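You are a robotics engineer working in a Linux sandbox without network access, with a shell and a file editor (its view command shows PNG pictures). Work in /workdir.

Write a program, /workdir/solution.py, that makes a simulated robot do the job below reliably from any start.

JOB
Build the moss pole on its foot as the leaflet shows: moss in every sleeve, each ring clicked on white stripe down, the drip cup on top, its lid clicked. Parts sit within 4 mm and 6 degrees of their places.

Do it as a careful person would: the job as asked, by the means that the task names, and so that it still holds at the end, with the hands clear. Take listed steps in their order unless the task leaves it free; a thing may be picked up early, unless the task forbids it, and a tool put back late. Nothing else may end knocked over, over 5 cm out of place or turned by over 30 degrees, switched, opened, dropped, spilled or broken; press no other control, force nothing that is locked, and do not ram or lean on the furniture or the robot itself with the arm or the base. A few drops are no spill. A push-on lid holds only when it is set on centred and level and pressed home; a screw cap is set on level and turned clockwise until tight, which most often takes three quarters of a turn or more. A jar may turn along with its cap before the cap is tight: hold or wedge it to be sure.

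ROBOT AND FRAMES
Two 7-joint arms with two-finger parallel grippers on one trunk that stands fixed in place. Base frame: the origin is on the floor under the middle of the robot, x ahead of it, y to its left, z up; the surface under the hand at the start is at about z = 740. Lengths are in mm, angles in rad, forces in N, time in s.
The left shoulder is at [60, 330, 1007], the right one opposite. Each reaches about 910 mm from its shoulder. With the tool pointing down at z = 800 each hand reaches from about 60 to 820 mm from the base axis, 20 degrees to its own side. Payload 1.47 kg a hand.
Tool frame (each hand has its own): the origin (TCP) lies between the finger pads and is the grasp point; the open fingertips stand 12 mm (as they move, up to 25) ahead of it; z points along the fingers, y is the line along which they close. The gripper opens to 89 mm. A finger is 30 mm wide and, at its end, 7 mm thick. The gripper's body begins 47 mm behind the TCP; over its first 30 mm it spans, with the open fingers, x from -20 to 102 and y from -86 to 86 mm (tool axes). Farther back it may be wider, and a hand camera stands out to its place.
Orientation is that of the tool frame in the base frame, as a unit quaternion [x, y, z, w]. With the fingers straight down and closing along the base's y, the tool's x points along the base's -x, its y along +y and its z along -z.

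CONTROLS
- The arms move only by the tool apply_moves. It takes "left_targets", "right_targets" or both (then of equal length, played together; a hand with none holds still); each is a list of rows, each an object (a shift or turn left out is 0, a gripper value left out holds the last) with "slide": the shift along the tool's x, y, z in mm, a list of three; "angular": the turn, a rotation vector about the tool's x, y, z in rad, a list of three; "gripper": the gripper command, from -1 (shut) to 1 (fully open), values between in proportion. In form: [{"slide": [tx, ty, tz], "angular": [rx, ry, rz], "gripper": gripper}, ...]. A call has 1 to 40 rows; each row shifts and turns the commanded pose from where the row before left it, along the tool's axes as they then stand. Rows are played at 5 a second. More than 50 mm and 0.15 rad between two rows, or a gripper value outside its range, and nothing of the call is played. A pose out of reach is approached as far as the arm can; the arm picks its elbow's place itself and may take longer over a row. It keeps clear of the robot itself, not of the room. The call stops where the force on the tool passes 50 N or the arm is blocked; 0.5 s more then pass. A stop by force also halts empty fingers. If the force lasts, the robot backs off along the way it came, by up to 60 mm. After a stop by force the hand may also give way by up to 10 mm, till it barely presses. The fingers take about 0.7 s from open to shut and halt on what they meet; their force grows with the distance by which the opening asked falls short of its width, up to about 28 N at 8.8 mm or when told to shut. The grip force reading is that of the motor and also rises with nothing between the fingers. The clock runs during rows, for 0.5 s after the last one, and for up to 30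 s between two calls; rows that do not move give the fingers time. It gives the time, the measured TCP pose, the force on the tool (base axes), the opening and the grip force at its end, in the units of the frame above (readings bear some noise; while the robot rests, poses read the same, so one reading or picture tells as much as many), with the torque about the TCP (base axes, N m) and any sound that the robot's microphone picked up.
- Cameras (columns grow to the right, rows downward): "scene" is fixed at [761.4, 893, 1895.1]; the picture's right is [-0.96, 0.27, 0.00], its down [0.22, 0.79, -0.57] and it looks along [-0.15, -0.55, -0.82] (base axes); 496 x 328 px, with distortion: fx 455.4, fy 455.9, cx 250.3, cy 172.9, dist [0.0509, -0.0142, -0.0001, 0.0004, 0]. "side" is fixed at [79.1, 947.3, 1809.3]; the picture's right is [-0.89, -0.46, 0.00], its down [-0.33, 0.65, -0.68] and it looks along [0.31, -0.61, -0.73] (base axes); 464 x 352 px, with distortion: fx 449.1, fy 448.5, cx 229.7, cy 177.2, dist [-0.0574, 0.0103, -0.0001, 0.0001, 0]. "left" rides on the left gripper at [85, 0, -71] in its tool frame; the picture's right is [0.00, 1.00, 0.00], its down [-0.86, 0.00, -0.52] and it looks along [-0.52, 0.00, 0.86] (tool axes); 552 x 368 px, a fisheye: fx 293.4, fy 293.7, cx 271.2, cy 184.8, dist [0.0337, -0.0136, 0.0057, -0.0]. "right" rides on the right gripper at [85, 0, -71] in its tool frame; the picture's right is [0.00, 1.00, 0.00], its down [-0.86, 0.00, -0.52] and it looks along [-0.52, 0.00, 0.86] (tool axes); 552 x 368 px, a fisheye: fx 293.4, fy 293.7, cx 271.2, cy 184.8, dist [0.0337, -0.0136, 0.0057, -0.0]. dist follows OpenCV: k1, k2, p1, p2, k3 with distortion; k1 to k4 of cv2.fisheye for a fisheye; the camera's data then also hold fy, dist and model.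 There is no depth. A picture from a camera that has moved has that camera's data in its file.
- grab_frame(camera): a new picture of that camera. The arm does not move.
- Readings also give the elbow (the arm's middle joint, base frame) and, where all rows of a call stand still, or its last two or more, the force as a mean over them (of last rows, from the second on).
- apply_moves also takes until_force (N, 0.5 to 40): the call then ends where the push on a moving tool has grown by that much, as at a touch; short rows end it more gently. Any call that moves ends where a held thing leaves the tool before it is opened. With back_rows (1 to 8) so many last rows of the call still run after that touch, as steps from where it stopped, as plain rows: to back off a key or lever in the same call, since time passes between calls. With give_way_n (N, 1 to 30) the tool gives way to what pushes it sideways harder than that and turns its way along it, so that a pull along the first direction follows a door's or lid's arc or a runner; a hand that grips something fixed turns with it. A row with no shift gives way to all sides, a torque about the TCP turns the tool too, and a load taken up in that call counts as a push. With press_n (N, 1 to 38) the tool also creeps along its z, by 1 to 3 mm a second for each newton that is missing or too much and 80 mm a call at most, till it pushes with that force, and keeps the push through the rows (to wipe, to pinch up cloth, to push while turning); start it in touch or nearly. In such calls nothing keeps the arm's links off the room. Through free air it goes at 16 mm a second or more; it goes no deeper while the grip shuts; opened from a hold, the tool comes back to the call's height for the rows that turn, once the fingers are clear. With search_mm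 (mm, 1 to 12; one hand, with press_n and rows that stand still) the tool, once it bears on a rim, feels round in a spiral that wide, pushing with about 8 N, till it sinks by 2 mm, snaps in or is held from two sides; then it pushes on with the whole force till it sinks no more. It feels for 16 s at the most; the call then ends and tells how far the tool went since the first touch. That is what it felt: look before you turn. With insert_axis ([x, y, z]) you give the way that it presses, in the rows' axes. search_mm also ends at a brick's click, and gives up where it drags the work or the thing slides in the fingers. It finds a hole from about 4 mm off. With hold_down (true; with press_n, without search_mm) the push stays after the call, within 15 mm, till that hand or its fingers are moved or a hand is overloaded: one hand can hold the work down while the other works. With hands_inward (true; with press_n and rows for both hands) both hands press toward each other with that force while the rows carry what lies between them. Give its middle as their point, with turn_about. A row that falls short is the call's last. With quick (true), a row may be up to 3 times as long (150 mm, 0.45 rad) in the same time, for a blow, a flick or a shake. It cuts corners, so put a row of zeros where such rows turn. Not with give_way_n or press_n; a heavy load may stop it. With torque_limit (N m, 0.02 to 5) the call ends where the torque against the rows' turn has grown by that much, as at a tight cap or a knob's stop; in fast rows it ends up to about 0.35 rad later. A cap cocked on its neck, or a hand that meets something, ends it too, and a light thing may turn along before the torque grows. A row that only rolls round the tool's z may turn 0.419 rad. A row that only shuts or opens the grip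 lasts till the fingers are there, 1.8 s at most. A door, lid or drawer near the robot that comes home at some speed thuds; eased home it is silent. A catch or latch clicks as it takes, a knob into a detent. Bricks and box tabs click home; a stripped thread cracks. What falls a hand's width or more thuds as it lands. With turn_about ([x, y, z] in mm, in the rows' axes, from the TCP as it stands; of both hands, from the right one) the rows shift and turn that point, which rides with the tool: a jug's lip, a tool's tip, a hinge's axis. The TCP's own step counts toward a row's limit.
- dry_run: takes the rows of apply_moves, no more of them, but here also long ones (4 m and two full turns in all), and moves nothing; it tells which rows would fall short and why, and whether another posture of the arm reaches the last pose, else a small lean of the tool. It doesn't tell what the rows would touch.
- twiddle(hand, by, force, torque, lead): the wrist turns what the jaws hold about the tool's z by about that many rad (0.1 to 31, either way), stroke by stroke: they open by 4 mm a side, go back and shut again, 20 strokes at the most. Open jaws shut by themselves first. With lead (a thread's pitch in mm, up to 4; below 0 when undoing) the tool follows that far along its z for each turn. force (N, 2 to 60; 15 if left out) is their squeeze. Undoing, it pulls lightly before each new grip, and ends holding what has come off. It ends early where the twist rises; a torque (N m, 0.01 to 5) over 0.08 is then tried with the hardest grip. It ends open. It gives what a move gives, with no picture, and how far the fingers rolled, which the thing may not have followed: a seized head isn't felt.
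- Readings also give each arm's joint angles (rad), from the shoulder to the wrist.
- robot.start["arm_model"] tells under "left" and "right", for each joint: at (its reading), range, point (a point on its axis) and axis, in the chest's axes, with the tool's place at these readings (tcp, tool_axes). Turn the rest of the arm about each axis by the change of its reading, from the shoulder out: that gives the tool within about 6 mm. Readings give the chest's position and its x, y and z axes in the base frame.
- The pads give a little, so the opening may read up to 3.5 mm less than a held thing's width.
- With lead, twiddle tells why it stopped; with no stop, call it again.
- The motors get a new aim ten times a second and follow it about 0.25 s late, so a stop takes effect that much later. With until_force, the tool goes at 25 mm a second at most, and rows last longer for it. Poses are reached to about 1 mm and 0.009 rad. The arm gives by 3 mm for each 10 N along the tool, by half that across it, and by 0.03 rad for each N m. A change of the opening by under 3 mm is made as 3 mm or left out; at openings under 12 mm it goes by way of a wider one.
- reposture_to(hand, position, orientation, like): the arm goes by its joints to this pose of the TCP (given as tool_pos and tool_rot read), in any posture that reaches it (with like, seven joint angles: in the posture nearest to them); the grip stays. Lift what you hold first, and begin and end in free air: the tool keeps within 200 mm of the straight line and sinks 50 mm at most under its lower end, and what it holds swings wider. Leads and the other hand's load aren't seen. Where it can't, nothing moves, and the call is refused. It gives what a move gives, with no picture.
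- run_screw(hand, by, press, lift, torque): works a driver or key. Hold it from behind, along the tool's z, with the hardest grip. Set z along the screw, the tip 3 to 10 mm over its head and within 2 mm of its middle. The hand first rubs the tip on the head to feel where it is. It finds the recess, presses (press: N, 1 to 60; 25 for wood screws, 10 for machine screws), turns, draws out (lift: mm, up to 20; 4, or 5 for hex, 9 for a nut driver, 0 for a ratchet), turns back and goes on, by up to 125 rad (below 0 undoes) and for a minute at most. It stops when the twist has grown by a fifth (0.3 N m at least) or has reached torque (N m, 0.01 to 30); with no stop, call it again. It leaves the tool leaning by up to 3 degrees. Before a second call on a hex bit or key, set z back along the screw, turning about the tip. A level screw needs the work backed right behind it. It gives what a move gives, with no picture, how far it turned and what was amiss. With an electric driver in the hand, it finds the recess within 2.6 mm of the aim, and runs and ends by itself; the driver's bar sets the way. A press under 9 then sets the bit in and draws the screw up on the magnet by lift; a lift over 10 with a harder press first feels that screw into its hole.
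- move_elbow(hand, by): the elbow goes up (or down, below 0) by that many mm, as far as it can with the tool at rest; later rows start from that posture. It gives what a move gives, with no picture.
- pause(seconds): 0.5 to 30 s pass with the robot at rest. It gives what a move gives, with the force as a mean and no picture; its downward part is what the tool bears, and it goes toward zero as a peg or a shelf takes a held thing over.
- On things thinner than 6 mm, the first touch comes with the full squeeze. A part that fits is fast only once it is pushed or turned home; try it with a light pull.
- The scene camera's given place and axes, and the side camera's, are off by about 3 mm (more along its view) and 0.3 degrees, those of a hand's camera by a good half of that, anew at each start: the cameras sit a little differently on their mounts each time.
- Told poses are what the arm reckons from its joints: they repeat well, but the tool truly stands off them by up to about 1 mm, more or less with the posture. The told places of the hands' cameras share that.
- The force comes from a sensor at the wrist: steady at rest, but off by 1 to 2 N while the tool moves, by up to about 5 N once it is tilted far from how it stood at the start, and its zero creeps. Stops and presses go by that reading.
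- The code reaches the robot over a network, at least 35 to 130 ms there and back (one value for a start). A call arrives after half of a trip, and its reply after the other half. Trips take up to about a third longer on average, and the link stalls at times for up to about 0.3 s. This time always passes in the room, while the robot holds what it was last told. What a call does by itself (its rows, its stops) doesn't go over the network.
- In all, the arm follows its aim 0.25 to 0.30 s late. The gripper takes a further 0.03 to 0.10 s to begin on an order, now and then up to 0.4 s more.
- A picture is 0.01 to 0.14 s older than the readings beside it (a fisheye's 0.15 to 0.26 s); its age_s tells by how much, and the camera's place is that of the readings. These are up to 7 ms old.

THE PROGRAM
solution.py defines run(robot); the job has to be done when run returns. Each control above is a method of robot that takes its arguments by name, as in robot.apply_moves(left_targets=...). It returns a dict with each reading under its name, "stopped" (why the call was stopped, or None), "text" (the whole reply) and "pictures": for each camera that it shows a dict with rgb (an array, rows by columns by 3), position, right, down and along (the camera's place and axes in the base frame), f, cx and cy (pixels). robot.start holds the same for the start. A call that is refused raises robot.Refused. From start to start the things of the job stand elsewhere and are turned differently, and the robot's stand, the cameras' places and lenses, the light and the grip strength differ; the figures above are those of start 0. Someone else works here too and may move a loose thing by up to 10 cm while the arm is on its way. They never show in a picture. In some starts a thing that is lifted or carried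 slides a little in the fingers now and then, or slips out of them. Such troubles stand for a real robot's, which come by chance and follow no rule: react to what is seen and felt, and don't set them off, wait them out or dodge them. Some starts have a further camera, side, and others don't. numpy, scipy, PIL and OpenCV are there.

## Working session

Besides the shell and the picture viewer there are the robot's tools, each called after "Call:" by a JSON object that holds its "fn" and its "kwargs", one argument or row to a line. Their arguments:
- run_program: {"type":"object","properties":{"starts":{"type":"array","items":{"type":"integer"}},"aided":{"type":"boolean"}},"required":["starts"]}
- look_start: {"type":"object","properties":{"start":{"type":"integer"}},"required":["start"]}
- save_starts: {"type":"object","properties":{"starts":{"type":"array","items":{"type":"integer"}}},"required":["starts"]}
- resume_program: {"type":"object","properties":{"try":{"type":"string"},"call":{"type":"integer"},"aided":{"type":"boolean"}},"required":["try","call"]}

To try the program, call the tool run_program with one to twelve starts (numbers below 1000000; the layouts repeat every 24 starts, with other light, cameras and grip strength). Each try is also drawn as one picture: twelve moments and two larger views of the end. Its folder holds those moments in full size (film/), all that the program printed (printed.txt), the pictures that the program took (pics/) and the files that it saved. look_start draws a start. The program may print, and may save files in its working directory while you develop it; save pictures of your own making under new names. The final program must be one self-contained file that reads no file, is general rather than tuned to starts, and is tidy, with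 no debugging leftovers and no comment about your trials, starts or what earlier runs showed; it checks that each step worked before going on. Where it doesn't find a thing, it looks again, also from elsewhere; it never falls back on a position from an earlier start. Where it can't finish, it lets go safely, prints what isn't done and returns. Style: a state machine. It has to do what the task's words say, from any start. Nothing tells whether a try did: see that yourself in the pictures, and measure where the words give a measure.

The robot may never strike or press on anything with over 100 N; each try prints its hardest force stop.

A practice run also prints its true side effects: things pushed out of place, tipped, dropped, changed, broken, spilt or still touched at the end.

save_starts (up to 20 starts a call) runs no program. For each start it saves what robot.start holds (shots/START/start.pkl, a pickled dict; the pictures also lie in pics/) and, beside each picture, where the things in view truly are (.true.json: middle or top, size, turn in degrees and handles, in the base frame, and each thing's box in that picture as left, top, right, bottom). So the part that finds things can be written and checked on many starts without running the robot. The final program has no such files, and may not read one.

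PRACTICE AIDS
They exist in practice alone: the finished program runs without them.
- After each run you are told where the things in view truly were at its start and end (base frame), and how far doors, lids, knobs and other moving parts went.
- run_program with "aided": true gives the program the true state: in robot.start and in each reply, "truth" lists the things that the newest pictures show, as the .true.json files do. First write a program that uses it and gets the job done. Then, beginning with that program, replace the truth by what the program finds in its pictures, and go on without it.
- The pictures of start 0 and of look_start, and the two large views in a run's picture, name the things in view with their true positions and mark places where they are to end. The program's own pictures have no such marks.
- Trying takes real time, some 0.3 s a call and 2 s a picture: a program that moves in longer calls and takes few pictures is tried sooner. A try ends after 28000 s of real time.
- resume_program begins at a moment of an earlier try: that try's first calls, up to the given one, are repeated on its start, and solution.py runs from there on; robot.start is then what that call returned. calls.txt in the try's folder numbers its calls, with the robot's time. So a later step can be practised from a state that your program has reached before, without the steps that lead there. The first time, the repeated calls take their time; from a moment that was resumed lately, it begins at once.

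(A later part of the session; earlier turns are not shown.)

```bash
cd /workdir && cat src/c_vision.py
```

```text
# --------------------------------------------------------------------------------------------
# Seeing
# --------------------------------------------------------------------------------------------

def ramp(value, zero, one):
    return np.clip((value - zero) / (one - zero), 0.0, 1.0)


def box(xs, ys, zs):
    return np.array([(x, y, z) for x in xs for y in ys for z in zs], float)


def gripper_hulls(opening):
    """Convex pieces of the gripper that its own camera sees, in the tool frame."""
    tip, hulls = fingertip(opening), [box((-22, 22), (-55, -20, 20, 55), (-42, -50))]
    for side in (-1, 1):
        pad = opening / 2 + np.array([0.0, 7.0, 13.0, 30.0])
        hulls.append(box((-15, 15), side * pad[:2], tip - np.array([0, 20, 42])))
        hulls.append(box((-10, 10), side * pad[1:3], tip - np.array([8, 42])))
        hulls.append(np.vstack([box((-15, 15), side * (pad[0] + [2, 19]), [tip - 40]),
                                box((-15, 15), side * (pad[0] + [-12, 36]), [tip - 62])]))
    return hulls


class View:
    """One picture of a hand camera, with its geometry and the colours of the kit marked."""

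    def __init__(self, picture, tool, opening):
        self.eye = np.array(picture["position"])
        self.axes = np.column_stack([picture["right"], picture["down"], picture["along"]])
        self.focal = np.array([picture["f"], picture.get("fy", picture["f"])])
        self.centre = np.array([picture["cx"], picture["cy"]]) - 0.5
        self.bend = np.append(picture["dist"][3::-1], 1.0)
        self.light = ((np.asarray(picture["rgb"], np.float32)[..., :3] / 255 + 0.055) / 1.055) ** 2.4
        self.shape = self.light.shape[:2]
        red, green, blue = cv2.split(np.log(cv2.GaussianBlur(self.light, (0, 0), 0.7) + 0.002))
        self.tones = np.dstack([red - green, blue - green, green])
        self.blocked = self.mask([placed(tool, hull) for hull in gripper_hulls(opening)], grow=4)
        self.hints, self.marks, self.evidence, self.pale = {}, {}, {}, None

    def project(self, points):
        local = (points - self.eye) @ self.axes
        off = np.maximum(np.hypot(local[..., 0], local[..., 1]), 1e-9)
        angle = np.minimum(np.arctan2(off, local[..., 2]), 1.5)
        radius = angle * np.polyval(self.bend, angle ** 2)
        return self.centre + self.focal * local[..., :2] * (radius / off)[..., None]

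    def rays(self, pixels):
        flat = (pixels - self.centre) / self.focal
        radius = np.maximum(np.linalg.norm(flat, axis=-1, keepdims=True), 1e-9)
        angles = np.linspace(0, 1.5, 151)
        angle = np.interp(radius, angles * np.polyval(self.bend, angles ** 2), angles)
        return np.concatenate([flat / radius * np.sin(angle), np.cos(angle)], -1) @ self.axes.T

    @staticmethod
    def sample(image, pixels, beyond=0.0):
        """Values of an image at a two-dimensional array of pixels."""
        return cv2.remap(np.asarray(image, np.float32), pixels.astype(np.float32), None,
                         cv2.INTER_LINEAR, borderValue=(beyond,) * 4)

    def polygon(self, hull):
        return cv2.convexHull(self.project(hull).astype(np.float32))

    def mask(self, hulls, grow=0):
        image = np.zeros(self.shape, np.uint8)
        for hull in hulls:
            if np.max(unit(hull - self.eye) @ self.axes[:, 2]) > 0.4:
                cv2.fillConvexPoly(image, np.round(self.polygon(hull) * 16).astype(np.int32), 1, shift=4)
        return cv2.dilate(image, np.ones((2 * grow + 1,) * 2, np.uint8)) > 0

    def parts_mask(self, parts, grow=0):
        return self.mask([hull for part in parts for hull in part.hulls()], grow)

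    def block_balls(self, centres, radii):
        """Marks what is hidden behind these balls."""
        angles = np.linspace(0, 2 * np.pi, 12, endpoint=False)[:, None]
        hulls = []
        for centre, radius in zip(centres, radii):
            first, second = across(unit(centre - self.eye))
            hulls.append(centre + radius * (np.cos(angles) * first + np.sin(angles) * second))
        self.blocked |= self.mask(hulls)

    def board_tone(self, board, parts):
        """The colour of the board in this picture, or None where too little of it is seen."""
        columns, rows = np.meshgrid(np.arange(0, self.shape[1], 4), np.arange(0, self.shape[0], 4))
        rays = self.rays(np.dstack([columns, rows]))
        ground = self.eye + rays * (BOARD_Z - self.eye[2]) / np.minimum(rays[..., 2:], -0.05)
        covered = self.blocked | self.parts_mask(parts)
        tones = self.tones[rows, columns][(board.outside(ground) < -8) & ~covered[rows, columns]]
        if len(tones) < 200:
            return None
        return np.median(tones[tones[:, 2] >= np.percentile(tones[:, 2], 60)], axis=0)

    def classify(self, board_tone):
        """Sorts the pixels by how their colour differs from the board's.

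        For each kind of part, a hint falls off at its outline, a mark says that a pixel has its
        colour, and the evidence is 1 on it, -1 on bare wood and near 0 on other things.
        """
        red, blue, light = cv2.split(self.tones - board_tone.astype(np.float32))
        warm, green = 0.54 * red - 0.84 * blue, -0.84 * red - 0.54 * blue
        lit, plain = ramp(light, -4.4, -3.6), ramp(green, 0.35, 0.2)
        self.hints = {
            FOOT: ramp(warm, 0.0, -0.3) * plain * ramp(light, -3.2, -2.4),
            SLEEVE: ramp(light, -1.2, -2.8) * (1 - ramp(green, 0.3, 0.6) * lit),
            MOSS: ramp(green, 0.04, 0.3) * ramp(red, -0.4, -0.2) * ramp(blue, -0.1, -0.3) * lit,
            RING: ramp(red, -0.2, -0.65) * ramp(green, 0.25, 0.6) * ramp(blue, 0.7, 0.4),
            CUP: ramp(warm, 0.25, -0.3) * plain * ramp(light, -2.6, -1.6),
            LID: ramp(blue, 0.35, 0.75) * ramp(red, -0.35, -0.75),
        }
        self.marks = {kind: hint > 0.5 for kind, hint in self.hints.items()}
        self.marks[FOOT] &= light < -0.45
        self.marks[CUP] = self.hints[CUP] > 0.6
        self.pale = (np.abs(green) < 0.14) & (np.abs(warm - 0.05) < 0.17) & (light > -0.7)
        wood = (np.abs(green) < 0.14) & (warm > -0.08) & (light > -2.0)
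        gap = int(10 * self.focal[0] / max(self.eye[2] - BOARD_Z - 50, 100)) | 1
        brush = cv2.getStructuringElement(cv2.MORPH_ELLIPSE, (gap, gap))
        for kind, mark in self.marks.items():
            filled = cv2.morphologyEx((mark & ~self.blocked).astype(np.uint8), cv2.MORPH_CLOSE, brush)
            self.evidence[kind] = np.where(filled > 0, 1.0, np.where(wood, -1.0, -0.3))

    def hidden(self, part, others):
        """Where the robot or a nearer part covers the picture."""
        reach = np.linalg.norm(part.middle - self.eye)
        nearer = [other for other in others if np.linalg.norm(other.middle - self.eye) < reach]
        return self.blocked | self.parts_mask(nearer, grow=2)

    def agreement(self, part, others):
        """The share of a part that is in view, and the mean evidence for it there."""
        hulls = part.hulls(part.coloured_pieces(self.eye))
        seen = self.mask(hulls) & ~self.hidden(part, others)
        if seen.sum() < 40:
            return 0.0, 0.0
        return seen.sum() / cv2.contourArea(self.polygon(np.vstack(hulls))), self.evidence[part.kind][seen].mean()

    def unexplained(self, part, others):
        """The share of a part's picture that has its colour and lies on none of the others."""
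        own, taken = self.parts_mask([part]), self.parts_mask(others)
        return np.sum(own & ~taken & ~self.blocked & (self.evidence[part.kind] > 0)) / max(own.sum(), 40)

    def coloured_share(self, part, others):
        """How much of a sleeve's floor, or of a ring's upper wall, has the part's colour."""
        angles = np.linspace(0, 2 * np.pi, 36, endpoint=False)
        outward = np.column_stack([np.cos(angles), np.sin(angles), 0 * angles]) @ part.frame[:3, :3].T
        if part.kind is SLEEVE:
            points = np.vstack([part.at(1) + radius * outward for radius in (6, 10, 14, 18)])
        else:
            points = part.at(part.kind.height - STRIPE_TOP / 2 - 0.5) + part.kind.radius * outward
            points = points[np.sum(unit(self.eye - points) * outward, axis=1) > 0.3]
        if len(points) < 4:
            return None
        pixels = self.project(points)[None]
        seen = self.sample(self.hidden(part, others), pixels, beyond=1.0) < 0.1
        return self.sample(self.marks[part.kind], pixels)[seen].mean() if seen.mean() > 0.5 else None

    def find_edges(self, hint, pixels, normals, reach):
        """Looks along the normals for where a hint ends. Returns the offsets and the contrasts."""
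        offsets = np.arange(-reach - 4.0, reach + 4.1, 0.5)
        line = pixels[:, None] + offsets[:, None] * normals[:, None]
        beside = normals[:, None, ::-1] * [1, -1]
        hints = sum(self.sample(hint, line + k * beside) for k in (-1.5, 0, 1.5)) / 3
        colours = sum(self.sample(self.light, line + k * beside) for k in (-1.5, 0, 1.5)) / 3

        def fall(values):
            smooth = cv2.blur(values, (4, 1))
            return smooth[:, 4:-12] - smooth[:, 13:-3]

        contrast, rows = fall(hints), np.arange(len(pixels))
        best = np.argmax(contrast * (1 - 0.4 * (offsets[8:-8] / reach) ** 2), axis=1)
        change = np.einsum("nsc,nc->ns", colours, unit(fall(colours)[rows, best]))
        slope = change[:, :-2] - change[:, 2:]
        near = best[:, None] + 7 + np.arange(-4, 5)
        peak = near[rows, np.argmax(slope[rows[:, None], near], axis=1)]
        before, at, after = (slope[rows, peak + k] for k in (-1, 0, 1))
        fine = np.clip(0.5 * (after - before) / np.maximum(2 * at - before - after, 1e-6), -1, 1)
        return offsets[peak + 1] + 0.5 * fine, contrast[rows, best]

    def image_normals(self, points, tangents, outwards):
        pixels = self.project(points)
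        normals = unit((self.project(points + 0.1 * tangents) - pixels)[:, ::-1] * [1, -1])
        facing = np.sum((self.project(points + 0.1 * outwards) - pixels) * normals, axis=1)
        return pixels, normals * np.sign(facing)[:, None]

    def outline(self, part, hidden):
        """The visible outline of a part: points in space, their pixels and the outward normals."""
        frame, pieces = part.frame, part.coloured_pieces(self.eye)
        eye = (self.eye - part.base) @ frame[:3, :3]
        masks = [self.mask([hull]) for hull in part.hulls(pieces)] if len(pieces) > 1 else []
        edges = [rim_of(np.array(piece, float), eye) for piece in pieces]
        if part.kind is RING:
            edges.append(ring_hole(eye))
        found = [(np.zeros((0, 3)), np.zeros((0, 2)), np.zeros((0, 2)))]
        for index, (points, tangents, outwards) in enumerate(edges):
            shown = (points[:, 2] > part.sunk + 1) | (part.sunk == 0)
            if not shown.any():
                continue
            points = placed(frame, points[shown])
            pixels, normals = self.image_normals(points, *(v[shown] @ frame[:3, :3].T for v in (tangents, outwards)))
            covered = np.any([hidden] + masks[:index] + masks[index + 1:], axis=0)
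            free = self.sample(covered, (pixels + 2 * normals)[None], beyond=1.0)[0] < 0.1
            found.append((points[free], pixels[free], normals[free]))
        return [np.vstack(column) for column in zip(*found)]


def ring_hole(eye):
    """Points, tangents and ways out of the green along the hole in a ring's shelf, as far as seen."""
    angles = np.linspace(0, 2 * np.pi, 40, endpoint=False)
    outward = np.column_stack([np.cos(angles), np.sin(angles), 0 * angles])
    wall_hidden = outward @ eye > RING_HOLE
    points = RING_HOLE * outward + np.where(wall_hidden == (eye[2] > 12), 13.0, 10.0)[:, None] * UP
    sight = (eye - points) / np.where(np.abs(eye[2] - points[:, 2:]) < 1, 1.0, eye[2] - points[:, 2:])
    open_ends = [np.linalg.norm((points + sight * (end - points[:, 2:]))[:, :2], axis=1) < 23
                 for end in (0, RING.height)]
    seen = open_ends[0] & open_ends[1]
    return points[seen], np.cross(UP, outward)[seen], -outward[seen]


def rim_of(profile, eye):
    """Points, tangents and outward directions where a convex round solid turns away from the eye."""
    azimuth, off = np.arctan2(eye[1], eye[0]), max(np.hypot(eye[0], eye[1]), 1e-6)
    slants = unit(np.diff(profile, axis=0))
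    normals = np.vstack([[0, -1], slants[:, ::-1] * [1, -1], [0, 1]])
    anchors = np.vstack([profile[0], profile])
    points, tangents = [], []
    for index, (radius, height) in enumerate(profile):
        angles = np.linspace(0, 2 * np.pi, int(2 * radius) + 4, endpoint=False)
        facing = [normals[k, 0] * (off * np.cos(angles) - anchors[k, 0])
                  + normals[k, 1] * (eye[2] - anchors[k, 1]) > 0 for k in (index, index + 1)]
        angles = angles[facing[0] != facing[1]] + azimuth
        points.append(np.column_stack([radius * np.cos(angles), radius * np.sin(angles), height + 0 * angles]))
        tangents.append(np.column_stack([-np.sin(angles), np.cos(angles), 0 * angles]))
    for low, high, normal in zip(profile[:-1], profile[1:], normals[1:]):
        cosine = (low[0] - normal[1] * (eye[2] - low[1]) / normal[0]) / off
        if abs(cosine) < 1:
            count = int(np.linalg.norm(high - low) / 3) + 1
            shares = (np.arange(count)[:, None] + 0.5) / count
            for angle in azimuth + np.arccos(cosine) * np.array([-1, 1]):
                first, last = (np.array([r * np.cos(angle), r * np.sin(angle), z]) for r, z in (low, high))
                points.append(first + shares * (last - first))
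                tangents.append(np.tile(unit(last - first), (count, 1)))
    points, tangents = np.vstack(points), np.vstack(tangents)
    outwards = unit(np.cross(tangents, points - eye))
    away = np.sum(outwards * (points - profile[:, 1].mean() * UP), axis=1, keepdims=True)
    return points, tangents, outwards * np.sign(away)


def robust_step(slopes, offsets, usable, scale, prior_slopes, prior_offsets):
    """A least-squares step towards the edges that were found, paying little heed to strays."""
    step = np.zeros(slopes.shape[1])
    for _ in range(5):
        weights = usable / (1 + ((offsets - slopes @ step) / scale) ** 2) ** 2 / (2 * scale) ** 2
        step = np.linalg.solve(slopes.T @ (weights[:, None] * slopes) + prior_slopes.T @ prior_slopes,
                               slopes.T @ (weights * offsets) + prior_slopes.T @ prior_offsets)
    return step


def least_contrast(kind):
    return 0.07 if kind is CUP else 0.25


def fit(part, views, others=(), slack=(20, 20, 3, 0.3), reaches=(12, 7, 4, 3, 3)):
    """Moves a part until its outline lies on the edges in the views.

    The slack tells how far off it may be: in x, y and z, and in the direction of its axis.
    Returns the part and the share of its visible outline that has an edge.
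    """
    alike = [other for other in others if other.kind is part.kind]
    hidden = [view.hidden(part, others) | view.parts_mask(alike, grow=2) for view in views]
    start, stiffness = part, 1 / np.array(slack)[[0, 1, 2, 3, 3]]
    for reach in reaches:
        sideways = np.array(across(part.axis))
        rows = []
        for view, covered in zip(views, hidden):
            points, pixels, normals = view.outline(part, covered)
            if len(points) < 8:
                continue
            offsets, contrast = view.find_edges(view.hints[part.kind], pixels, normals, reach)
            moves = list(np.eye(3)) + [np.cross(np.cross(part.axis, side), points - part.middle)
                                       for side in sideways]
            slopes = [np.sum((view.project(points + 0.01 * move) - pixels) * normals, 1) / 0.01
                      for move in moves]
            rows.append(np.column_stack(slopes + [offsets, contrast > least_contrast(part.kind)]))
        if not rows:
            return start, 0.0
        rows = np.vstack(rows)
        back = np.concatenate([start.middle - part.middle, sideways @ start.axis])
        step = robust_step(rows[:, :5], rows[:, 5], rows[:, 6], reach / 3, np.diag(stiffness), stiffness * back)
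        part = part.centred(part.middle + step[:3], unit(part.axis + step[3:] @ sideways))
    matched = rows[:, 6] * (np.abs(rows[:, 5] - rows[:, :5] @ step) < 1.5)
    return part, float(matched.sum() / max(len(rows), 25))
```

```bash
cd /workdir && cat src/d_scene.py
```

```text
# --------------------------------------------------------------------------------------------
# What is on the table
# --------------------------------------------------------------------------------------------

CELL = 4.0
GROUND = np.dstack([*np.meshgrid(np.arange(80, 920, CELL), np.arange(-760, 760, CELL))])
GOOD_FIT, FAIR_FIT = 0.75, 0.55


def ground_at(height):
    return np.dstack([GROUND, np.broadcast_to(height, GROUND.shape[:2])])


def top_view(views, images, hidden, height):
    """The mean of the views' images on a level plane, cell by cell; 0 where no view sees it."""
    total = weight = 0.0
    for view, image, covered in zip(views, images, hidden):
        pixels = view.project(ground_at(height))
        total = total + view.sample(image * ~covered, pixels)
        weight = weight + view.sample(~covered, pixels)
    return total / np.maximum(weight, 1.0)


def stencil(length, width=None, yaw=0.0):
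    """An averaging kernel over the cells: a disc of that diameter, or a turned rectangle."""
    steps = CELL * np.arange(-int(length / CELL), int(length / CELL) + 1)
    cells = np.dstack(np.meshgrid(steps, steps)) @ turn(UP, yaw)[:2, :2]
    if width is None:
        inside = np.linalg.norm(cells, axis=2) <= length / 2
    else:
        inside = np.all(np.abs(cells) <= [length / 2, width / 2], axis=2)
    return (inside / inside.sum()).astype(np.float32)


def peaks(score, least, count):
    """The cells where a score is highest in its neighbourhood, best first."""
    score = cv2.GaussianBlur(score, (0, 0), 1.0)
    cells = np.argwhere((score >= cv2.dilate(score, np.ones((7, 7), np.uint8))) & (score > least))
    return sorted(map(tuple, cells), key=lambda cell: -score[cell])[:count]


def find_board(views):
    """The rectangle of the board's size that takes in the most pale wood, or None."""
    parts = [np.any([view.marks[kind] for kind in (SLEEVE, MOSS, RING, LID)], axis=0) for view in views]
    pale = top_view(views, [2.0 * view.pale - 1 for view in views],
                    [view.blocked | covered for view, covered in zip(views, parts)], BOARD_Z)
    best = 0.25, None
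    for yaw in np.radians(np.arange(-10, 10.1, 0.5)):
        kernel = stencil(BOARD_SIZE[1] + 1, BOARD_SIZE[0] + 1, yaw + np.pi / 2)
        score = cv2.filter2D(pale, -1, kernel, borderType=cv2.BORDER_CONSTANT)
        cell = np.unravel_index(np.argmax(score), score.shape)
        if score[cell] > best[0]:
            best = score[cell], Board(GROUND[cell], turn(UP, yaw)[:2, :2])
    return best[1]


def wrong_way_up(part, views, others):
    """Above 0 where a sleeve's floor or a ring's stripe is seen at the part's top end."""
    if part.kind not in (SLEEVE, RING):
        return 0.0
    doubts = [0.0]
    for view in views:
        shares = [view.coloured_share(end, others) for end in (part, part.flipped())]
        if None not in shares:
            doubts.append(shares[1] - shares[0])
    return max(doubts) + min(doubts)


class Scene:
    """The board, the loose parts on and beside it, and the pole as far as it is built."""

    def __init__(self, board):
        self.board, self.loose, self.pole = board, [], []
        self.in_hand = None

    @property
    def parts(self):
        return self.loose + self.pole

    @property
    def steps_left(self):
        return STEPS[max(len(self.pole) - 1, 0):]

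    @property
    def socket(self):
        """The part of the pole that takes the next one."""
        return self.pole[-2] if self.pole[-1].kind is MOSS else self.pole[-1]

    def next_place(self):
        """The next part where it is to end."""
        kind = self.steps_left[0]
        sunk = 0.0 if kind is RING else kind.sink
        return Part(kind, self.socket.top - kind.sink * UP, sunk=sunk)

    def others(self, part):
        return [other for other in self.parts if other is not part and other.sunk < other.kind.height]

    def missing(self, kind):
        """How many parts of a kind are still to be found."""
        found = sum(part.kind is kind for part in self.loose) + (self.in_hand is kind)
        return self.steps_left.count(kind) - found

    @property
    def unfound(self):
        return sum(self.missing(kind) for kind in set(STEPS))

    def move_pole(self, shift):
        self.pole = [part.moved(pose(shift)) for part in self.pole]

    def nearest(self, part):
        """The loose part that is most likely this one."""
        alike = [other for other in self.loose if other.kind is part.kind]
        return min(alike, key=lambda other: np.linalg.norm(other.middle - part.middle), default=None)

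    def rested(self, part):
        """A part put down on what is under it, and made exactly upright or level if it nearly is."""
        outside, extent = self.board.outside(part.middle), max(part.kind.radius, part.kind.height / 2)
        level = BOARD_Z if outside < part.kind.radius / 2 else TABLE_Z
        if abs(part.axis[2]) > np.cos(0.13):
            part = part.centred(part.middle, UP * np.sign(part.axis[2]))
        elif abs(part.axis[2]) < 0.07:
            part = part.centred(part.middle, unit(part.axis * [1, 1, 0]))
        elif outside > -extent / 2:
            level = TABLE_Z
        return part.resting(level)

    def settle(self, guess, views, others):
        """Fits a loose part; it rests on the board or table unless the pictures speak against it."""
        upright = guess.lean < 0.1 and self.board.outside(guess.middle) < -20
        free, free_quality = fit(guess, views, others, slack=(20, 20, 4, 0.04 if upright else 0.25))
        rested, quality = fit(self.rested(free), views, others, slack=(10, 10, 2, 0.02), reaches=(5, 3, 3))
        return (self.rested(rested), quality) if quality > free_quality - 0.2 else (free, free_quality)

    def identify(self, guess, views, others):
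        """Fits a loose part both ways up where there is doubt, and keeps the better."""
        part, quality = self.settle(guess, views, others)
        doubt = wrong_way_up(part, views, others)
        if part.kind in (FOOT, MOSS) or (quality > GOOD_FIT and doubt < 0.1 and part.lean < 1.0):
            return part, quality
        other, other_quality = self.settle(part.flipped(), views, others)
        gain = other_quality - quality + doubt - wrong_way_up(other, views, others)
        return (other, other_quality) if gain > (0.15 if part.lean < 1.0 else 0.03) else (part, quality)

    def guesses(self, kind, views, known, margin, fallen):
        """Poses in which a part would cover its colour where no known part explains the pictures."""
        hidden = [view.blocked | view.parts_mask(known, grow=1) for view in views]
        evidence, level = [view.evidence[kind] for view in views], self.board.level(GROUND)
        region = (self.board.outside(GROUND) < margin) & (self.board.beyond(GROUND) < margin / 3)

        def cover(height, *kernels):
            layer = top_view(views, evidence, hidden, level + height)
            return np.array([cv2.filter2D(layer, -1, kernel) * region for kernel in kernels])

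        heights = {FOOT: (5,), LID: (9,), RING: (14, 26)}.get(kind, np.linspace(4, kind.height - 4, 4))
        score = np.mean([cover(height, stencil(2 * kind.radius - 4))[0] for height in heights], axis=0)
        found = [Part(kind, ground_at(level)[cell]) for cell in peaks(score, 0.2, 6)]
        if fallen:
            yaws = np.linspace(0, np.pi, 12, endpoint=False)
            scores = cover(kind.radius, *(stencil(kind.height - 4, 2 * kind.radius - 4, yaw) for yaw in yaws))
            for cell in peaks(scores.max(axis=0), 0.3, 4):
                axis = turn(UP, yaws[np.argmax(scores[(slice(None), *cell)])])[:, 0]
                axis = axis * np.sign((GROUND[cell] - self.board.middle) @ axis[:2] + 1e-6)
                found.append(Part(kind, np.zeros(3)).centred(ground_at(level + kind.radius)[cell], axis))
        return found

    def search(self, kind, views, known, least, margin=170.0, fallen=False):
        """Parts of a kind that the views show besides the known ones, best first."""
        results = []
        for guess in self.guesses(kind, views, known, margin, fallen):
            part, quality = self.identify(guess, views, known)
            shares, support = np.array([view.agreement(part, known) for view in views]).T
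            if quality > least and shares.max() > 0.4 and np.average(support, weights=shares) > 0.3:
                results.append((quality + 0.3 * np.average(support, weights=shares), part))
        found = []
        for _, part in sorted(results, key=lambda result: -result[0]):
            apart = all(other.distance(part.middle) > 0.6 * part.kind.radius for other in known + found)
            if apart and any(view.unexplained(part, known + found) > 0.4 for view in views):
                found.append(part)
        return found

    def find_missing(self, views, margin=170.0):
        """Adds the loose parts that the views show: first the plain ones, then the hard ones."""
        for least, fallen in ((GOOD_FIT, False), (FAIR_FIT, True)):
            for kind in (SLEEVE, MOSS, RING, LID, CUP):
                if self.missing(kind) > 0:
                    self.loose += self.search(kind, views, self.parts, least, margin, fallen)[:self.missing(kind)]

    def find_foot(self, views):
        """Finds the foot and moves the pole to it. Tells whether it was seen."""
        feet = self.search(FOOT, views, [], FAIR_FIT)
        if feet and self.pole:
            self.move_pole((feet[0].base - self.pole[0].base) * [1, 1, 0])
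        self.pole = self.pole or [self.rested(replace(foot, axis=UP)) for foot in feet[:1]]
        return bool(feet)

    def shows_seated(self, views):
        """Whether the next part is seen in its place on the pole."""
        place = self.next_place()
        if place.kind is MOSS:
            shares, support = np.array([view.agreement(replace(place, sunk=75), self.loose) for view in views]).T
            return shares.max() > 0.5 and np.average(support, weights=shares) > 0.4
        seen, quality = fit(place, views, self.others(None), slack=(5, 5, 5, 0.05))
        off = seen.top - place.top
        return quality > 0.5 and np.hypot(*off[:2]) < 7 and abs(off[2]) < 6 and seen.lean < 0.1

    def update(self, view, wanted=None):
        """Drops the parts that a view shows to be gone, refits the near ones and finds the missing."""
        share, support = view.agreement(self.pole[0], self.others(self.pole[0]))
        if share > 0.3 and support < 0.3:
            self.find_foot([view])
        for part in list(self.loose):
            share, support = view.agreement(part, self.others(part))
            if share < 0.6 or (part is not wanted and support > 0.6):
                continue
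            self.loose.remove(part)
            better, quality = self.identify(part, [view], self.others(None))
            if quality > FAIR_FIT:
                self.loose.append(better)
            elif support > 0.3 and part is not wanted:
                self.loose.append(part)
        self.find_missing([view])
```

```bash
cd /workdir && cat src/b_arm.py src/e_hand.py
```

```text
# --------------------------------------------------------------------------------------------
# The arms
# --------------------------------------------------------------------------------------------

class Arm:
    """Kinematics of one arm. Its methods work on stacks of postures and poses."""

    def __init__(self, start, hand):
        model = start["arm_model"][hand]
        chest = pose(start["chest position"], np.array(start["chest axes"]).T)
        self.at = np.array(model["at"])
        self.low, self.high = np.array(model["range"]).T
        self.points = placed(chest, np.array(model["point"]))
        self.axes = unit(np.array(model["axis"]) @ chest[:3, :3].T)
        self.tool = chest @ pose(model["tcp"], np.array(model["tool_axes"]).T)
        self.shoulder = self.points[1]
        self.outward = np.sign(self.shoulder[1])

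    def links(self, q):
        """For each link, the rigid motion away from the model's reference posture."""
        change = (q - self.at)[:, :, None, None]
        skew = np.cross(np.eye(3)[None], self.axes[:, None, :])
        turns = np.eye(3) + np.sin(change) * skew + (1 - np.cos(change)) * (skew @ skew)
        moves = np.tile(np.eye(4), (len(q), 7, 1, 1))
        moves[:, :, :3, :3] = turns
        moves[:, :, :3, 3] = self.points - np.einsum("kjab,jb->kja", turns, self.points)
        for joint in range(1, 7):
            moves[:, joint] = moves[:, joint - 1] @ moves[:, joint]
        return moves

    def tools(self, q):
        return self.links(q)[:, 6] @ self.tool

    def step_towards(self, q, goals, elbow_out=None):
        """One damped Newton step; returns the change of the joints and what was amiss (mm)."""
        moves = self.links(q)
        tools = moves[:, 6] @ self.tool
        axes = np.einsum("kjab,jb->kja", moves[:, :, :3, :3], self.axes)
        points = np.einsum("kjab,jb->kja", moves[:, :, :3, :3], self.points) + moves[:, :, :3, 3]
        twist = Rotation.from_matrix(goals[:, :3, :3] @ tools[:, :3, :3].transpose(0, 2, 1))
        error = [goals[:, :3, 3] - tools[:, :3, 3], LEVER * twist.as_rotvec()]
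        slope = [np.cross(axes, tools[:, None, :3, 3] - points), LEVER * axes]
        if elbow_out is not None:
            side = self.outward * unit(np.cross(UP, goals[:, :3, 3] - self.shoulder))
            error.append((elbow_out - np.sum((points[:, 3] - self.shoulder) * side, 1))[:, None])
            swing = np.cross(axes, points[:, None, 3] - points) @ side[:, :, None]
            swing[:, 3:] = 0
            slope.append(swing)
        error, slope = np.concatenate(error, 1), np.concatenate(slope, 2)
        amiss = np.linalg.norm(error, axis=1)
        damping = (10 + 0.1 * amiss ** 2)[:, None, None] * np.eye(7)
        change = np.linalg.solve(slope @ slope.transpose(0, 2, 1) + damping, slope @ error[:, :, None])
        return change[:, :, 0], amiss

    def follow(self, q, goals, steps=4, margin=0.12):
        """Where the joints go when the tool slides to the goals, and whether it gets there."""
        for _ in range(steps):
            q = q + self.step_towards(q, goals)[0]
        return q, (self.step_towards(q, goals)[1] < 2.0) & self.within_range(q, margin)

    def solve(self, goals, elbow_out, wrist_over):
        """Elbow-up postures for the goals, with the elbow so many mm outward of its plane.

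        With wrist_over the forearm is rolled half round, which reaches nearer to the shoulder.
        """
        reach = goals[:, :3, 3] - self.shoulder
        q = np.tile([0.0, -0.3, 0.0, 2.0, 0.0, 1.2, 0.0], (len(goals), 1))
        q[:, 1] = np.where(np.linalg.norm(reach, axis=1) > 520, 0.4, -0.4)
        q[:, 0] = np.arctan2(reach[:, 1], reach[:, 0]) * self.axes[0, 2]
        q[wrist_over, 4:6] = np.pi, -1.2
        facing = np.einsum("kab,ka->kb", self.tools(q)[:, :3, :3], goals[:, :3, 1])
        roll = np.sign(self.axes[6] @ self.tool[:3, 2])
        q[:, 6] = roll * np.arctan2(-facing[:, 0], facing[:, 1])
        for _ in range(22):
            change, amiss = self.step_towards(q, goals, elbow_out)
            q = q + change
        q[:, [0, 2, 4, 6]] = (q[:, [0, 2, 4, 6]] + np.pi) % (2 * np.pi) - np.pi
        return q, (amiss < 2.0) & self.within_range(q)

    def within_range(self, q, margin=0.12):
        inside = np.all((q > self.low + margin) & (q < self.high - margin), axis=1)
        return inside & (q[:, 3] > 0.53 + margin)

    def strain(self, q):
        """The seconds that it is worth to keep so far from the joints' ends and from full stretch."""
        room = np.minimum(q - self.low, self.high - q).min(axis=1)
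        return 3 * ramp(room, 0.45, 0.12) ** 2 + 3 * ramp(q[:, 3], 2.3, 2.7)


class Hand:
    """One arm with its gripper and camera: the commands to it and what it last reported."""

    def __init__(self, robot, name):
        self.robot, self.name, self.arm = robot, name, Arm(robot.start, name)
        self.held = None  # the part in its fingers, in the tool frame
        self.snapped = False
        self.read(robot.start)
        self.aim = self.tool  # the commanded pose

    def read(self, reply):
        def own(key):
            return np.array(reply[f"{self.name}_{key}"], float)

        self.tool = pose(own("tool_pos"), Rotation.from_quat(own("tool_rot")).as_matrix())
        self.joints, self.opening = own("joint angles"), float(own("grip_width"))
        self.stopped = reply.get("stopped")
        self.snapped |= any(line.startswith("heard") and ("snap" in line or "click" in line)
                            for line in reply.get("text", "").splitlines())

    @property
    def lost_load(self):
        return self.held is not None and self.opening < self.held.kind.width - 8

    @property
    def fits_on_pole(self):
        """Whether the held part can be put on the pole without the fingers touching that."""
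        held, tip = self.held, fingertip(self.held.kind.width)
        lowest = min((np.array([x, 0, tip]) - held.base) @ held.axis for x in (-15, 15))
        return lowest > held.kind.finger_floor - 5 and angle_between(held.axis, -UP) < 0.6

    def play(self, rows, **options):
        """Plays rows; tells whether they all ran."""
        for first in range(0, len(rows), 40):
            self.read(self.robot.apply_moves(**{f"{self.name}_targets": rows[first:first + 40]}, **options))
            if self.stopped:
                self.aim = self.tool
                return False
        return True

    def slide(self, *legs, opening=None, **options):
        """Moves the tool in straight lines; each leg is a pose and the length of a row in mm."""
        rows = []
        for goal, step in legs:
            shift = goal[:3, 3] - self.aim[:3, 3]
            twist = Rotation.from_matrix(self.aim[:3, :3].T @ goal[:3, :3]).as_rotvec()
            count = int(max(np.linalg.norm(shift) / step, np.linalg.norm(twist) / 0.1)) + 1
            for index in range(count):
                axes = self.aim[:3, :3] @ turn(twist, index / count)
                rows.append({"slide": (shift @ axes / count).tolist(), "angular": (twist / count).tolist()})
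            self.aim = goal
        if opening is not None:
            rows[0]["gripper"] = 2 * opening / FULL_OPENING - 1
        return self.play(rows, **options)

    def rise(self, height, opening=None):
        return self.slide((shifted(self.aim, height * UP), 25), opening=opening)

    def grip(self, opening):
        self.play([{"gripper": 2 * opening / FULL_OPENING - 1}])

    def reposture(self, joints):
        """Goes by the joints to a posture; tells whether it got there."""
        goal = self.arm.tools(joints[None])[0]
        try:
            self.read(self.robot.reposture_to(
                hand=self.name, position=goal[:3, 3].tolist(), like=joints.tolist(),
                orientation=Rotation.from_matrix(goal[:3, :3]).as_quat().tolist()))
        except self.robot.Refused:
            return False
        self.aim = self.tool if self.stopped else goal
        return not self.stopped

    def rest(self):
        self.read(self.robot.pause(seconds=0.5))

    def look(self):
        self.rest()
        return View(self.robot.grab_frame(camera=self.name)["pictures"][self.name], self.tool, self.opening)
```

```bash
cd /workdir && cat src/f_plan.py
```

```text
# --------------------------------------------------------------------------------------------
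# Planning
# --------------------------------------------------------------------------------------------

LEAST_GAP = 5.0
CAMERA = np.array([85.0, 0.0, -71.0])
LOOK_GAP = 25.0  # between the held part and the pole while both are looked at
LOOK_ANGLE = 0.22  # between the fingers' direction and the camera's line to the pole then
CLEAR_HEIGHT = BOARD_Z + 110  # above all loose parts
STRAIGHT_TILTS = (0.0, 0.2, 0.4)  # of the fingers against a part's axis, to put it on the pole
STEEP_TILTS = (0.55, 0.8, 1.05)  # to stand a lying part up
YAWS = np.linspace(0, 2 * np.pi, 24, endpoint=False)


def gripper_balls(opening):
    """Balls (x, y, z, radius) that stand for the gripper in the tool frame; fingers are points."""
    half, tip = opening / 2, fingertip(opening)
    balls = [(90, 0, -79, 25), (55, 0, -105, 20), (-42, 0, -90, 23), (-42, 0, -108, 23),
             (0, 0, -64, 23), (0, 0, -165, 45), (0, 0, -205, 45), (0, 0, -250, 48)]
    for side in (-1, 1):
        balls += [(x, side * (half + y), tip - z, 0)
                  for x in (-15, 15) for y, z in ((0, 0), (7, 0), (13, 8), (13, 26), (15, 42))]
        balls += [(0, side * (half + 7), tip, 0), (0, side * (half + 13), tip - 17, 0),
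                  (0, side * (half + 12), tip - 54, 17), (0, side * (half + 26), tip - 76, 21),
                  (0, side * 34, -64, 24), (0, side * 27, -100, 32), (0, side * 20, -135, 38)]
    return np.array(balls, float)


def load_balls(held):
    """Balls that stand for a held part in the tool frame."""
    if held is None:
        return np.zeros((0, 4))
    return np.array([(*held.at(share * held.kind.height), held.kind.radius) for share in (0.25, 0.5, 0.75)])


def all_placed(frames, points):
    return np.einsum("kab,nb->kna", frames[:, :3, :3], points) + frames[:, None, :3, 3]


def arm_balls(arm, postures, opening, held=None):
    """Centres (for each posture) and radii of balls that stand for an arm, upper arm first."""
    links, points = arm.links(postures), arm.points
    upper = points[1] + np.linspace(0, 1, 5)[:, None] * (points[2] - points[1])
    back = arm.axes[4] * np.dot(points[3] - points[4], arm.axes[4])
    elbow = np.array([points[3], points[4] + 0.85 * back, points[4] + 0.65 * back])
    bulge = np.outer([40, 72, 72, 0], arm.outward * arm.axes[5])
    fore = points[4] + np.outer([0.45, 0.25, 0.0, 0.0], back) + bulge
    tool = np.vstack([gripper_balls(opening), load_balls(held)])
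    centres = [all_placed(links[:, 1], upper), all_placed(links[:, 3], elbow), all_placed(links[:, 4], fore),
               all_placed(links[:, 6] @ arm.tool, tool[:, :3])]
    return np.concatenate(centres, 1), np.concatenate([[65] * 5, [85, 60, 55, 50, 45, 50, 58], tool[:, 3]])


def travel_time(starts, ends):
    return 0.9 + 1.1 * np.abs(ends - starts).max(-1)


def crowding(gap):
    """The seconds that it is worth to avoid so narrow a gap."""
    return np.where(gap < LEAST_GAP, np.inf, 8 * ramp(gap, 22, LEAST_GAP) ** 2)


def finger_opening(kind):
    return min(kind.width + 26.0, FULL_OPENING)


def raised(tools, heights):
    result = tools.copy()
    result[:, 2, 3] += heights
    return result


@dataclass
class Stops:
    """Ways to work at one place: the tool poses there, postures to come in from, and their costs."""

    tools: np.ndarray
    postures: np.ndarray
    costs: np.ndarray


@dataclass
class Plan:
    """Which hand takes which part how, and whether only to put it down again elsewhere."""

    cost: float
    hand: Hand
    part: Part
    grasp: np.ndarray
    posture: np.ndarray
    relay: bool

    def grasp_of(self, part):
        """The same grasp for the part as it now stands."""
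        change = turn_onto(self.part.axis, part.axis)
        return pose(part.middle + change @ (self.grasp[:3, 3] - self.part.middle), change @ self.grasp[:3, :3])


class Planner:
    """Chooses grasps, postures and ways that keep clear of the scene and of the robot itself."""

    def __init__(self, scene, hands):
        self.scene, self.hands = scene, hands
        self.parked = {hand: self.viewpoint(hand, 330, 460) for hand in hands}

    @staticmethod
    def viewpoint(hand, x, y, z=1130):
        """A posture from which the hand's camera looks down at the table; y counts to its side."""
        side = hand.arm.outward
        goal = pose([x, side * y, z], pointing_down(-side * 0.35, -0.26))
        return hand.arm.solve(goal[None], np.array([80.0]), np.array([False]))[0][0]

    def other(self, hand):
        return next(other for other in self.hands if other is not hand)

    def room_gaps(self, centres, radii, ignore=()):
        """For each set of balls, the least gap to the parts, the table and the leaflet."""
        board, heights = self.scene.board, centres[..., 2]
        floor = np.where(board.outside(centres) < radii + 4, BOARD_Z, TABLE_Z)
        beyond = board.beyond(centres) - 40
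        gaps = [heights - floor + np.where(radii == 0, 3 * (heights - floor), 0),
                0.59 * (heights - TABLE_Z) - 0.81 * beyond, 130 - beyond, 720 - np.abs(centres[..., 1])]
        gaps += [part.distance(centres) for part in self.scene.parts if part not in ignore]
        return np.min(np.min(gaps, axis=0) - radii, axis=1)

    def gaps(self, hand, postures, opening, held=None, ignore=(), other_parked=True):
        """For each posture, the least gap between this arm and anything else."""
        centres, radii = arm_balls(hand.arm, postures, opening, held)
        other = self.other(hand)
        other_posture = self.parked[other] if other_parked else other.joints
        other_centres, other_radii = arm_balls(other.arm, other_posture[None], FULL_OPENING)
        columns = [arm.shoulder - drop * UP for arm in (hand.arm, other.arm) for drop in range(70, 400, 55)]
        fixed = np.vstack([other_centres[0, other_radii > 20], columns])
        fixed_radii = np.concatenate([other_radii[other_radii > 20] + 20, np.full(len(columns), 75)])
        far = (np.arange(len(radii)) >= 7) & (radii > 0)
        to_fixed = np.linalg.norm(centres[:, far, None] - fixed, axis=3) - fixed_radii - radii[far, None]
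        to_self = np.linalg.norm(centres[:, 11:, None] - centres[:, None, :5], axis=3) - 70 - radii[11:, None]
        return np.min([self.room_gaps(centres[:, 5:], radii[5:], ignore),
                       to_fixed.min((1, 2)), to_self.min((1, 2))], axis=0)

    def stops(self, hand, entries, tools, openings, ignore, held=None):
        """All postures from which the tool can slide from an entry pose to its working pose.

        The first opening is that at the entry; the fingers pass through the others at work.
        """
        free = np.all([self.room_gaps(all_placed(tools, balls[:, :3]), balls[:, 3], ignore) > LEAST_GAP
                       for balls in map(gripper_balls, openings[1:])], axis=0)
        index, elbow, over = (a.ravel() for a in np.meshgrid(np.flatnonzero(free), (80, 170, -80), (0, 1)))
        if len(index) == 0:
            return None
        postures, usable = hand.arm.solve(entries[index], elbow, over > 0)
        if not usable.any():
            return None
        index, postures, costs = index[usable], postures[usable], (3.0 * over + 0.5 * (elbow != 80))[usable]
        gap, now = self.gaps(hand, postures, openings[0], held), postures
        above = raised(tools, entries[:, 2, 3] - tools[:, 2, 3])
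        for goals in (above, (above + tools) / 2, tools):
            now, usable = hand.arm.follow(now, goals[index])
            gap = np.min([gap] + [self.gaps(hand, now, opening, None, ignore) for opening in openings[1:]], 0)
            costs = costs + np.where(usable, 0.0, np.inf)
        costs = costs + crowding(gap) + hand.arm.strain(postures) + hand.arm.strain(now)
        usable = np.isfinite(costs)
        return Stops(tools[index][usable], postures[usable], costs[usable]) if usable.any() else None

    @staticmethod
    def grasps(part, tilt, relay):
        """Tool poses all round a part, with the fingers leaning by the tilt against its axis."""
        kind = part.kind
        level = unit(np.cross(UP, part.axis)) if part.lean > 0.01 else across(part.axis)[1]
        own_axes = np.column_stack([np.cross(level, part.axis), level, part.axis])
        axes = np.array([own_axes @ pointing_down(yaw, tilt) for yaw in YAWS])
        axes = axes[axes[:, 2, 2] < -0.45]
        if relay and abs(tilt) > max(STRAIGHT_TILTS):
            point, depth = part.at(kind.waist), 9.0
        else:
            point, depth = part.at(kind.finger_floor + 15 * abs(np.sin(tilt))), 0.0
        return np.array([pose(point - (fingertip(kind.width) - depth) * a[:, 2], a) for a in axes])

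    @staticmethod
    def hover_heights(tools):
        """How far above a grasp the hand comes in."""
        return np.maximum(CLEAR_HEIGHT + 20 - tools[..., 2, 3], 60.0)

    def pick_stops(self, hand, part, tilt, relay):
        tools, kind = self.grasps(part, tilt, relay), part.kind
        if len(tools) == 0:
            return None
        openings = FULL_OPENING, finger_opening(kind), kind.width
        return self.stops(hand, raised(tools, self.hover_heights(tools)), tools, openings, [part])

    @staticmethod
    def tools_for(held, place, axes):
        """The tool poses with these axes that bring a held part's middle to that of a place."""
        return np.array([pose(place.middle - a @ held.middle, a) for a in axes])

    @staticmethod
    def turned_axes(held, lean):
        """Tool axes for all yaws that give a held part this lean, with the fingers mostly down."""
        axis = pointing_down() @ held.axis
        wanted = np.array([np.copysign(np.sin(lean), axis[0]), 0.0, np.cos(lean)])
        return np.array([turn(UP, yaw) @ turn_onto(axis, wanted) @ pointing_down() for yaw in YAWS])

    @staticmethod
    def look_offset(held):
        """From where a held part is seated to where it and the pole's top are both in view."""
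        sight = np.array([-np.sin(LOOK_ANGLE), 0.0, np.cos(LOOK_ANGLE)])
        rim = held.at(-LOOK_GAP)
        seen = CAMERA + sight * np.dot(rim - CAMERA, held.axis) / np.dot(sight, held.axis)
        return held.at(held.kind.sink) - seen

    def pole_stops(self, hand, held):
        """Ways to put a held part on the pole."""
        kind, offset = held.kind, self.look_offset(held)
        tools = self.tools_for(held, self.scene.next_place(), self.turned_axes(held, 0.0))
        entries = np.array([shifted(tool, tool[:3, :3] @ offset) for tool in tools])
        openings = kind.width, finger_opening(kind)
        return self.stops(hand, entries, raised(tools, kind.drop), openings, self.scene.pole, held)

    def free_spots(self, hand, but):
        """Points on the board with room round them, handy for this hand and for the pole's."""
        scene, spots = self.scene, ground_at(BOARD_Z + 20)[::5, ::5].reshape(-1, 3)
        builder = min(self.hands, key=lambda h: np.linalg.norm(h.arm.shoulder - scene.pole[0].base))
        room = np.min([part.distance(spots) for part in scene.parts if part is not but], axis=0)
        costs = np.where((scene.board.outside(spots) < -55) & (room > 55), 0.0, np.inf)
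        costs += np.maximum(110 - room, 0) + np.maximum(150 - scene.pole[0].distance(spots), 0)
        for arm in (hand.arm, builder.arm):
            costs += np.maximum(np.abs(np.linalg.norm((spots - arm.shoulder)[:, :2], axis=1) - 450) - 70, 0)
        chosen = []
        while len(chosen) < 4 and np.isfinite(costs.min()):
            chosen.append(spots[np.argmin(costs)])
            costs[np.linalg.norm(spots - chosen[-1], axis=1) < 90] = np.inf
        return chosen

    def spot_stops(self, hand, held, but=None):
        """Ways to put a held part down on the board: upright if the wrist allows, else lying."""
        lean = 0.0 if angle_between(held.axis, -UP) < max(STEEP_TILTS) + 0.3 else np.pi / 2
        axes, tools = self.turned_axes(held, lean), []
        for spot in self.free_spots(hand, but):
            place = held.centred(spot, axes[0] @ held.axis).resting(BOARD_Z)
            tools += list(self.tools_for(held, place, axes))
        if not tools:
            return None
        tools, openings = np.array(tools), (held.kind.width, finger_opening(held.kind), held.kind.width)
        return self.stops(hand, raised(tools, CLEAR_HEIGHT - BOARD_Z), tools, openings, [but], held)

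    def plans(self, parts, tilts, relay):
        """The best plan for each hand, part and tilt that has one."""
        for hand in self.hands:
            for tilt in sorted({sign * tilt for tilt in tilts for sign in (-1, 1)}):
                drops = None
                for part in parts:
                    picks = self.pick_stops(hand, part, tilt, relay)
                    if picks is None:
                        continue
                    held = part.moved(np.linalg.inv(picks.tools[0]))
                    drops = self.spot_stops(hand, held, part) if relay else drops or self.pole_stops(hand, held)
                    if drops is None:
                        continue
                    onward = (travel_time(picks.postures[:, None], drops.postures) + drops.costs).min(1)
                    costs = picks.costs + travel_time(hand.joints, picks.postures) + onward
                    costs += 8 * np.abs(picks.tools[:, 2, 1]) + (0 if relay else 10 * abs(tilt))
                    costs += np.linalg.norm(part.base - self.scene.pole[0].base) / 60
                    best = np.argmin(costs)
                    yield Plan(costs[best], hand, part, picks.tools[best], picks.postures[best], relay)

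    def choices(self):
        """Plans for the next step, best first: straight to the pole, by way of the board, or
        clearing a neighbour away."""
        wanted = [part for part in self.scene.loose if part.kind is self.scene.steps_left[0]]
        neighbours = [other for other in self.scene.loose if other not in wanted
                      and any(other.distance(part.middle) < 70 for part in wanted)]
        upright = [part for part in wanted if part.lean < 0.8]
        all_tilts = STRAIGHT_TILTS + STEEP_TILTS
        for parts, tilts, relay in ((upright, STRAIGHT_TILTS, False), (wanted, all_tilts, True),
                                    (wanted, np.add(STEEP_TILTS, np.pi / 2), True), (neighbours, all_tilts, True)):
            yield from sorted(self.plans(parts, tilts, relay), key=lambda plan: plan.cost)

    def can_slide(self, hand, goal, opening, ignore):
        """Whether the tool gets to a pose in a straight line, clear of everything but the ignored."""
        postures, start = hand.joints[None], hand.tool[:3, 3]
        for share in (0.3, 0.6, 0.8, 1.0):
            step = pose(start + share * (goal[:3, 3] - start), goal[:3, :3])
            postures, usable = hand.arm.follow(postures, step[None], steps=6, margin=0.03)
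            if not usable[0] or self.gaps(hand, postures, opening, None, ignore, other_parked=False)[0] < 1:
                return False
        return True

    def way_gaps(self, hand, starts, ends):
        """The least gap on each straight way of the joints; negative where it swings too wide."""
        shares = np.linspace(0, 1, 21)[:, None]
        postures = (starts[:, None] + shares * (ends - starts)[:, None]).reshape(-1, 7)
        gaps = self.gaps(hand, postures, hand.opening, hand.held, other_parked=False).reshape(-1, 21)
        path = hand.arm.tools(postures)[:, :3, 3].reshape(-1, 21, 3)
        swing = np.linalg.norm(path - path[:, :1] - shares * (path[:, -1:] - path[:, :1]), axis=2).max(1)
        sink = np.minimum(path[:, 0, 2], path[:, -1, 2]) - path[..., 2].min(1)
        allowed = np.minimum(25, np.minimum(gaps[:, :1] + 120 * shares.T, gaps[:, -1:] + 120 * (1 - shares.T)))
        return np.where((swing < 180) & (sink < 40), (gaps - allowed).min(1) + 3, -1.0)

    def ways(self, hand, goal):
        """Lists of postures that lead to the goal with room to spare, quickest first."""
        start = hand.joints
        if self.gaps(hand, goal[None], hand.opening, hand.held, other_parked=False)[0] < 0:
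            return
        if self.way_gaps(hand, start[None], goal[None])[0] > 0:
            yield [goal]
        middles = start + np.array([0, 0.25, 0.5, 0.75, 1])[:, None] * (goal - start)
        tools = hand.arm.tools(middles)
        outward = unit((tools[:, :3, 3] - hand.arm.shoulder) * [1, 1, 0])
        vias = [self.parked[hand][None]]
        for lift in (0, 60, 130, 210, 300):
            for spread in (0, -110, 110):
                goals = raised(tools, lift)
                goals[:, :3, 3] += spread * outward
                postures, usable = hand.arm.follow(middles, goals, steps=10)
                vias.append(postures[usable])
        vias = np.vstack(vias)
        vias = vias[self.gaps(hand, vias, hand.opening, hand.held, other_parked=False) > 25]
        if len(vias) == 0:
            return
        firsts = self.way_gaps(hand, np.tile(start, (len(vias), 1)), vias) > 0
        lasts = self.way_gaps(hand, vias, np.tile(goal, (len(vias), 1))) > 0
        pairs = [(a, b) for a in np.flatnonzero(firsts) for b in np.flatnonzero(lasts)]
        pairs.sort(key=lambda p: travel_time(start, vias[p[0]]) + travel_time(vias[p[1]], goal)
                   + (p[0] != p[1]) * travel_time(vias[p[0]], vias[p[1]]))
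        for a, b in pairs[:300]:
            if a == b:
                yield [vias[a], goal]
            elif self.way_gaps(hand, vias[[a]], vias[[b]])[0] > 0:
                yield [vias[a], vias[b], goal]
```

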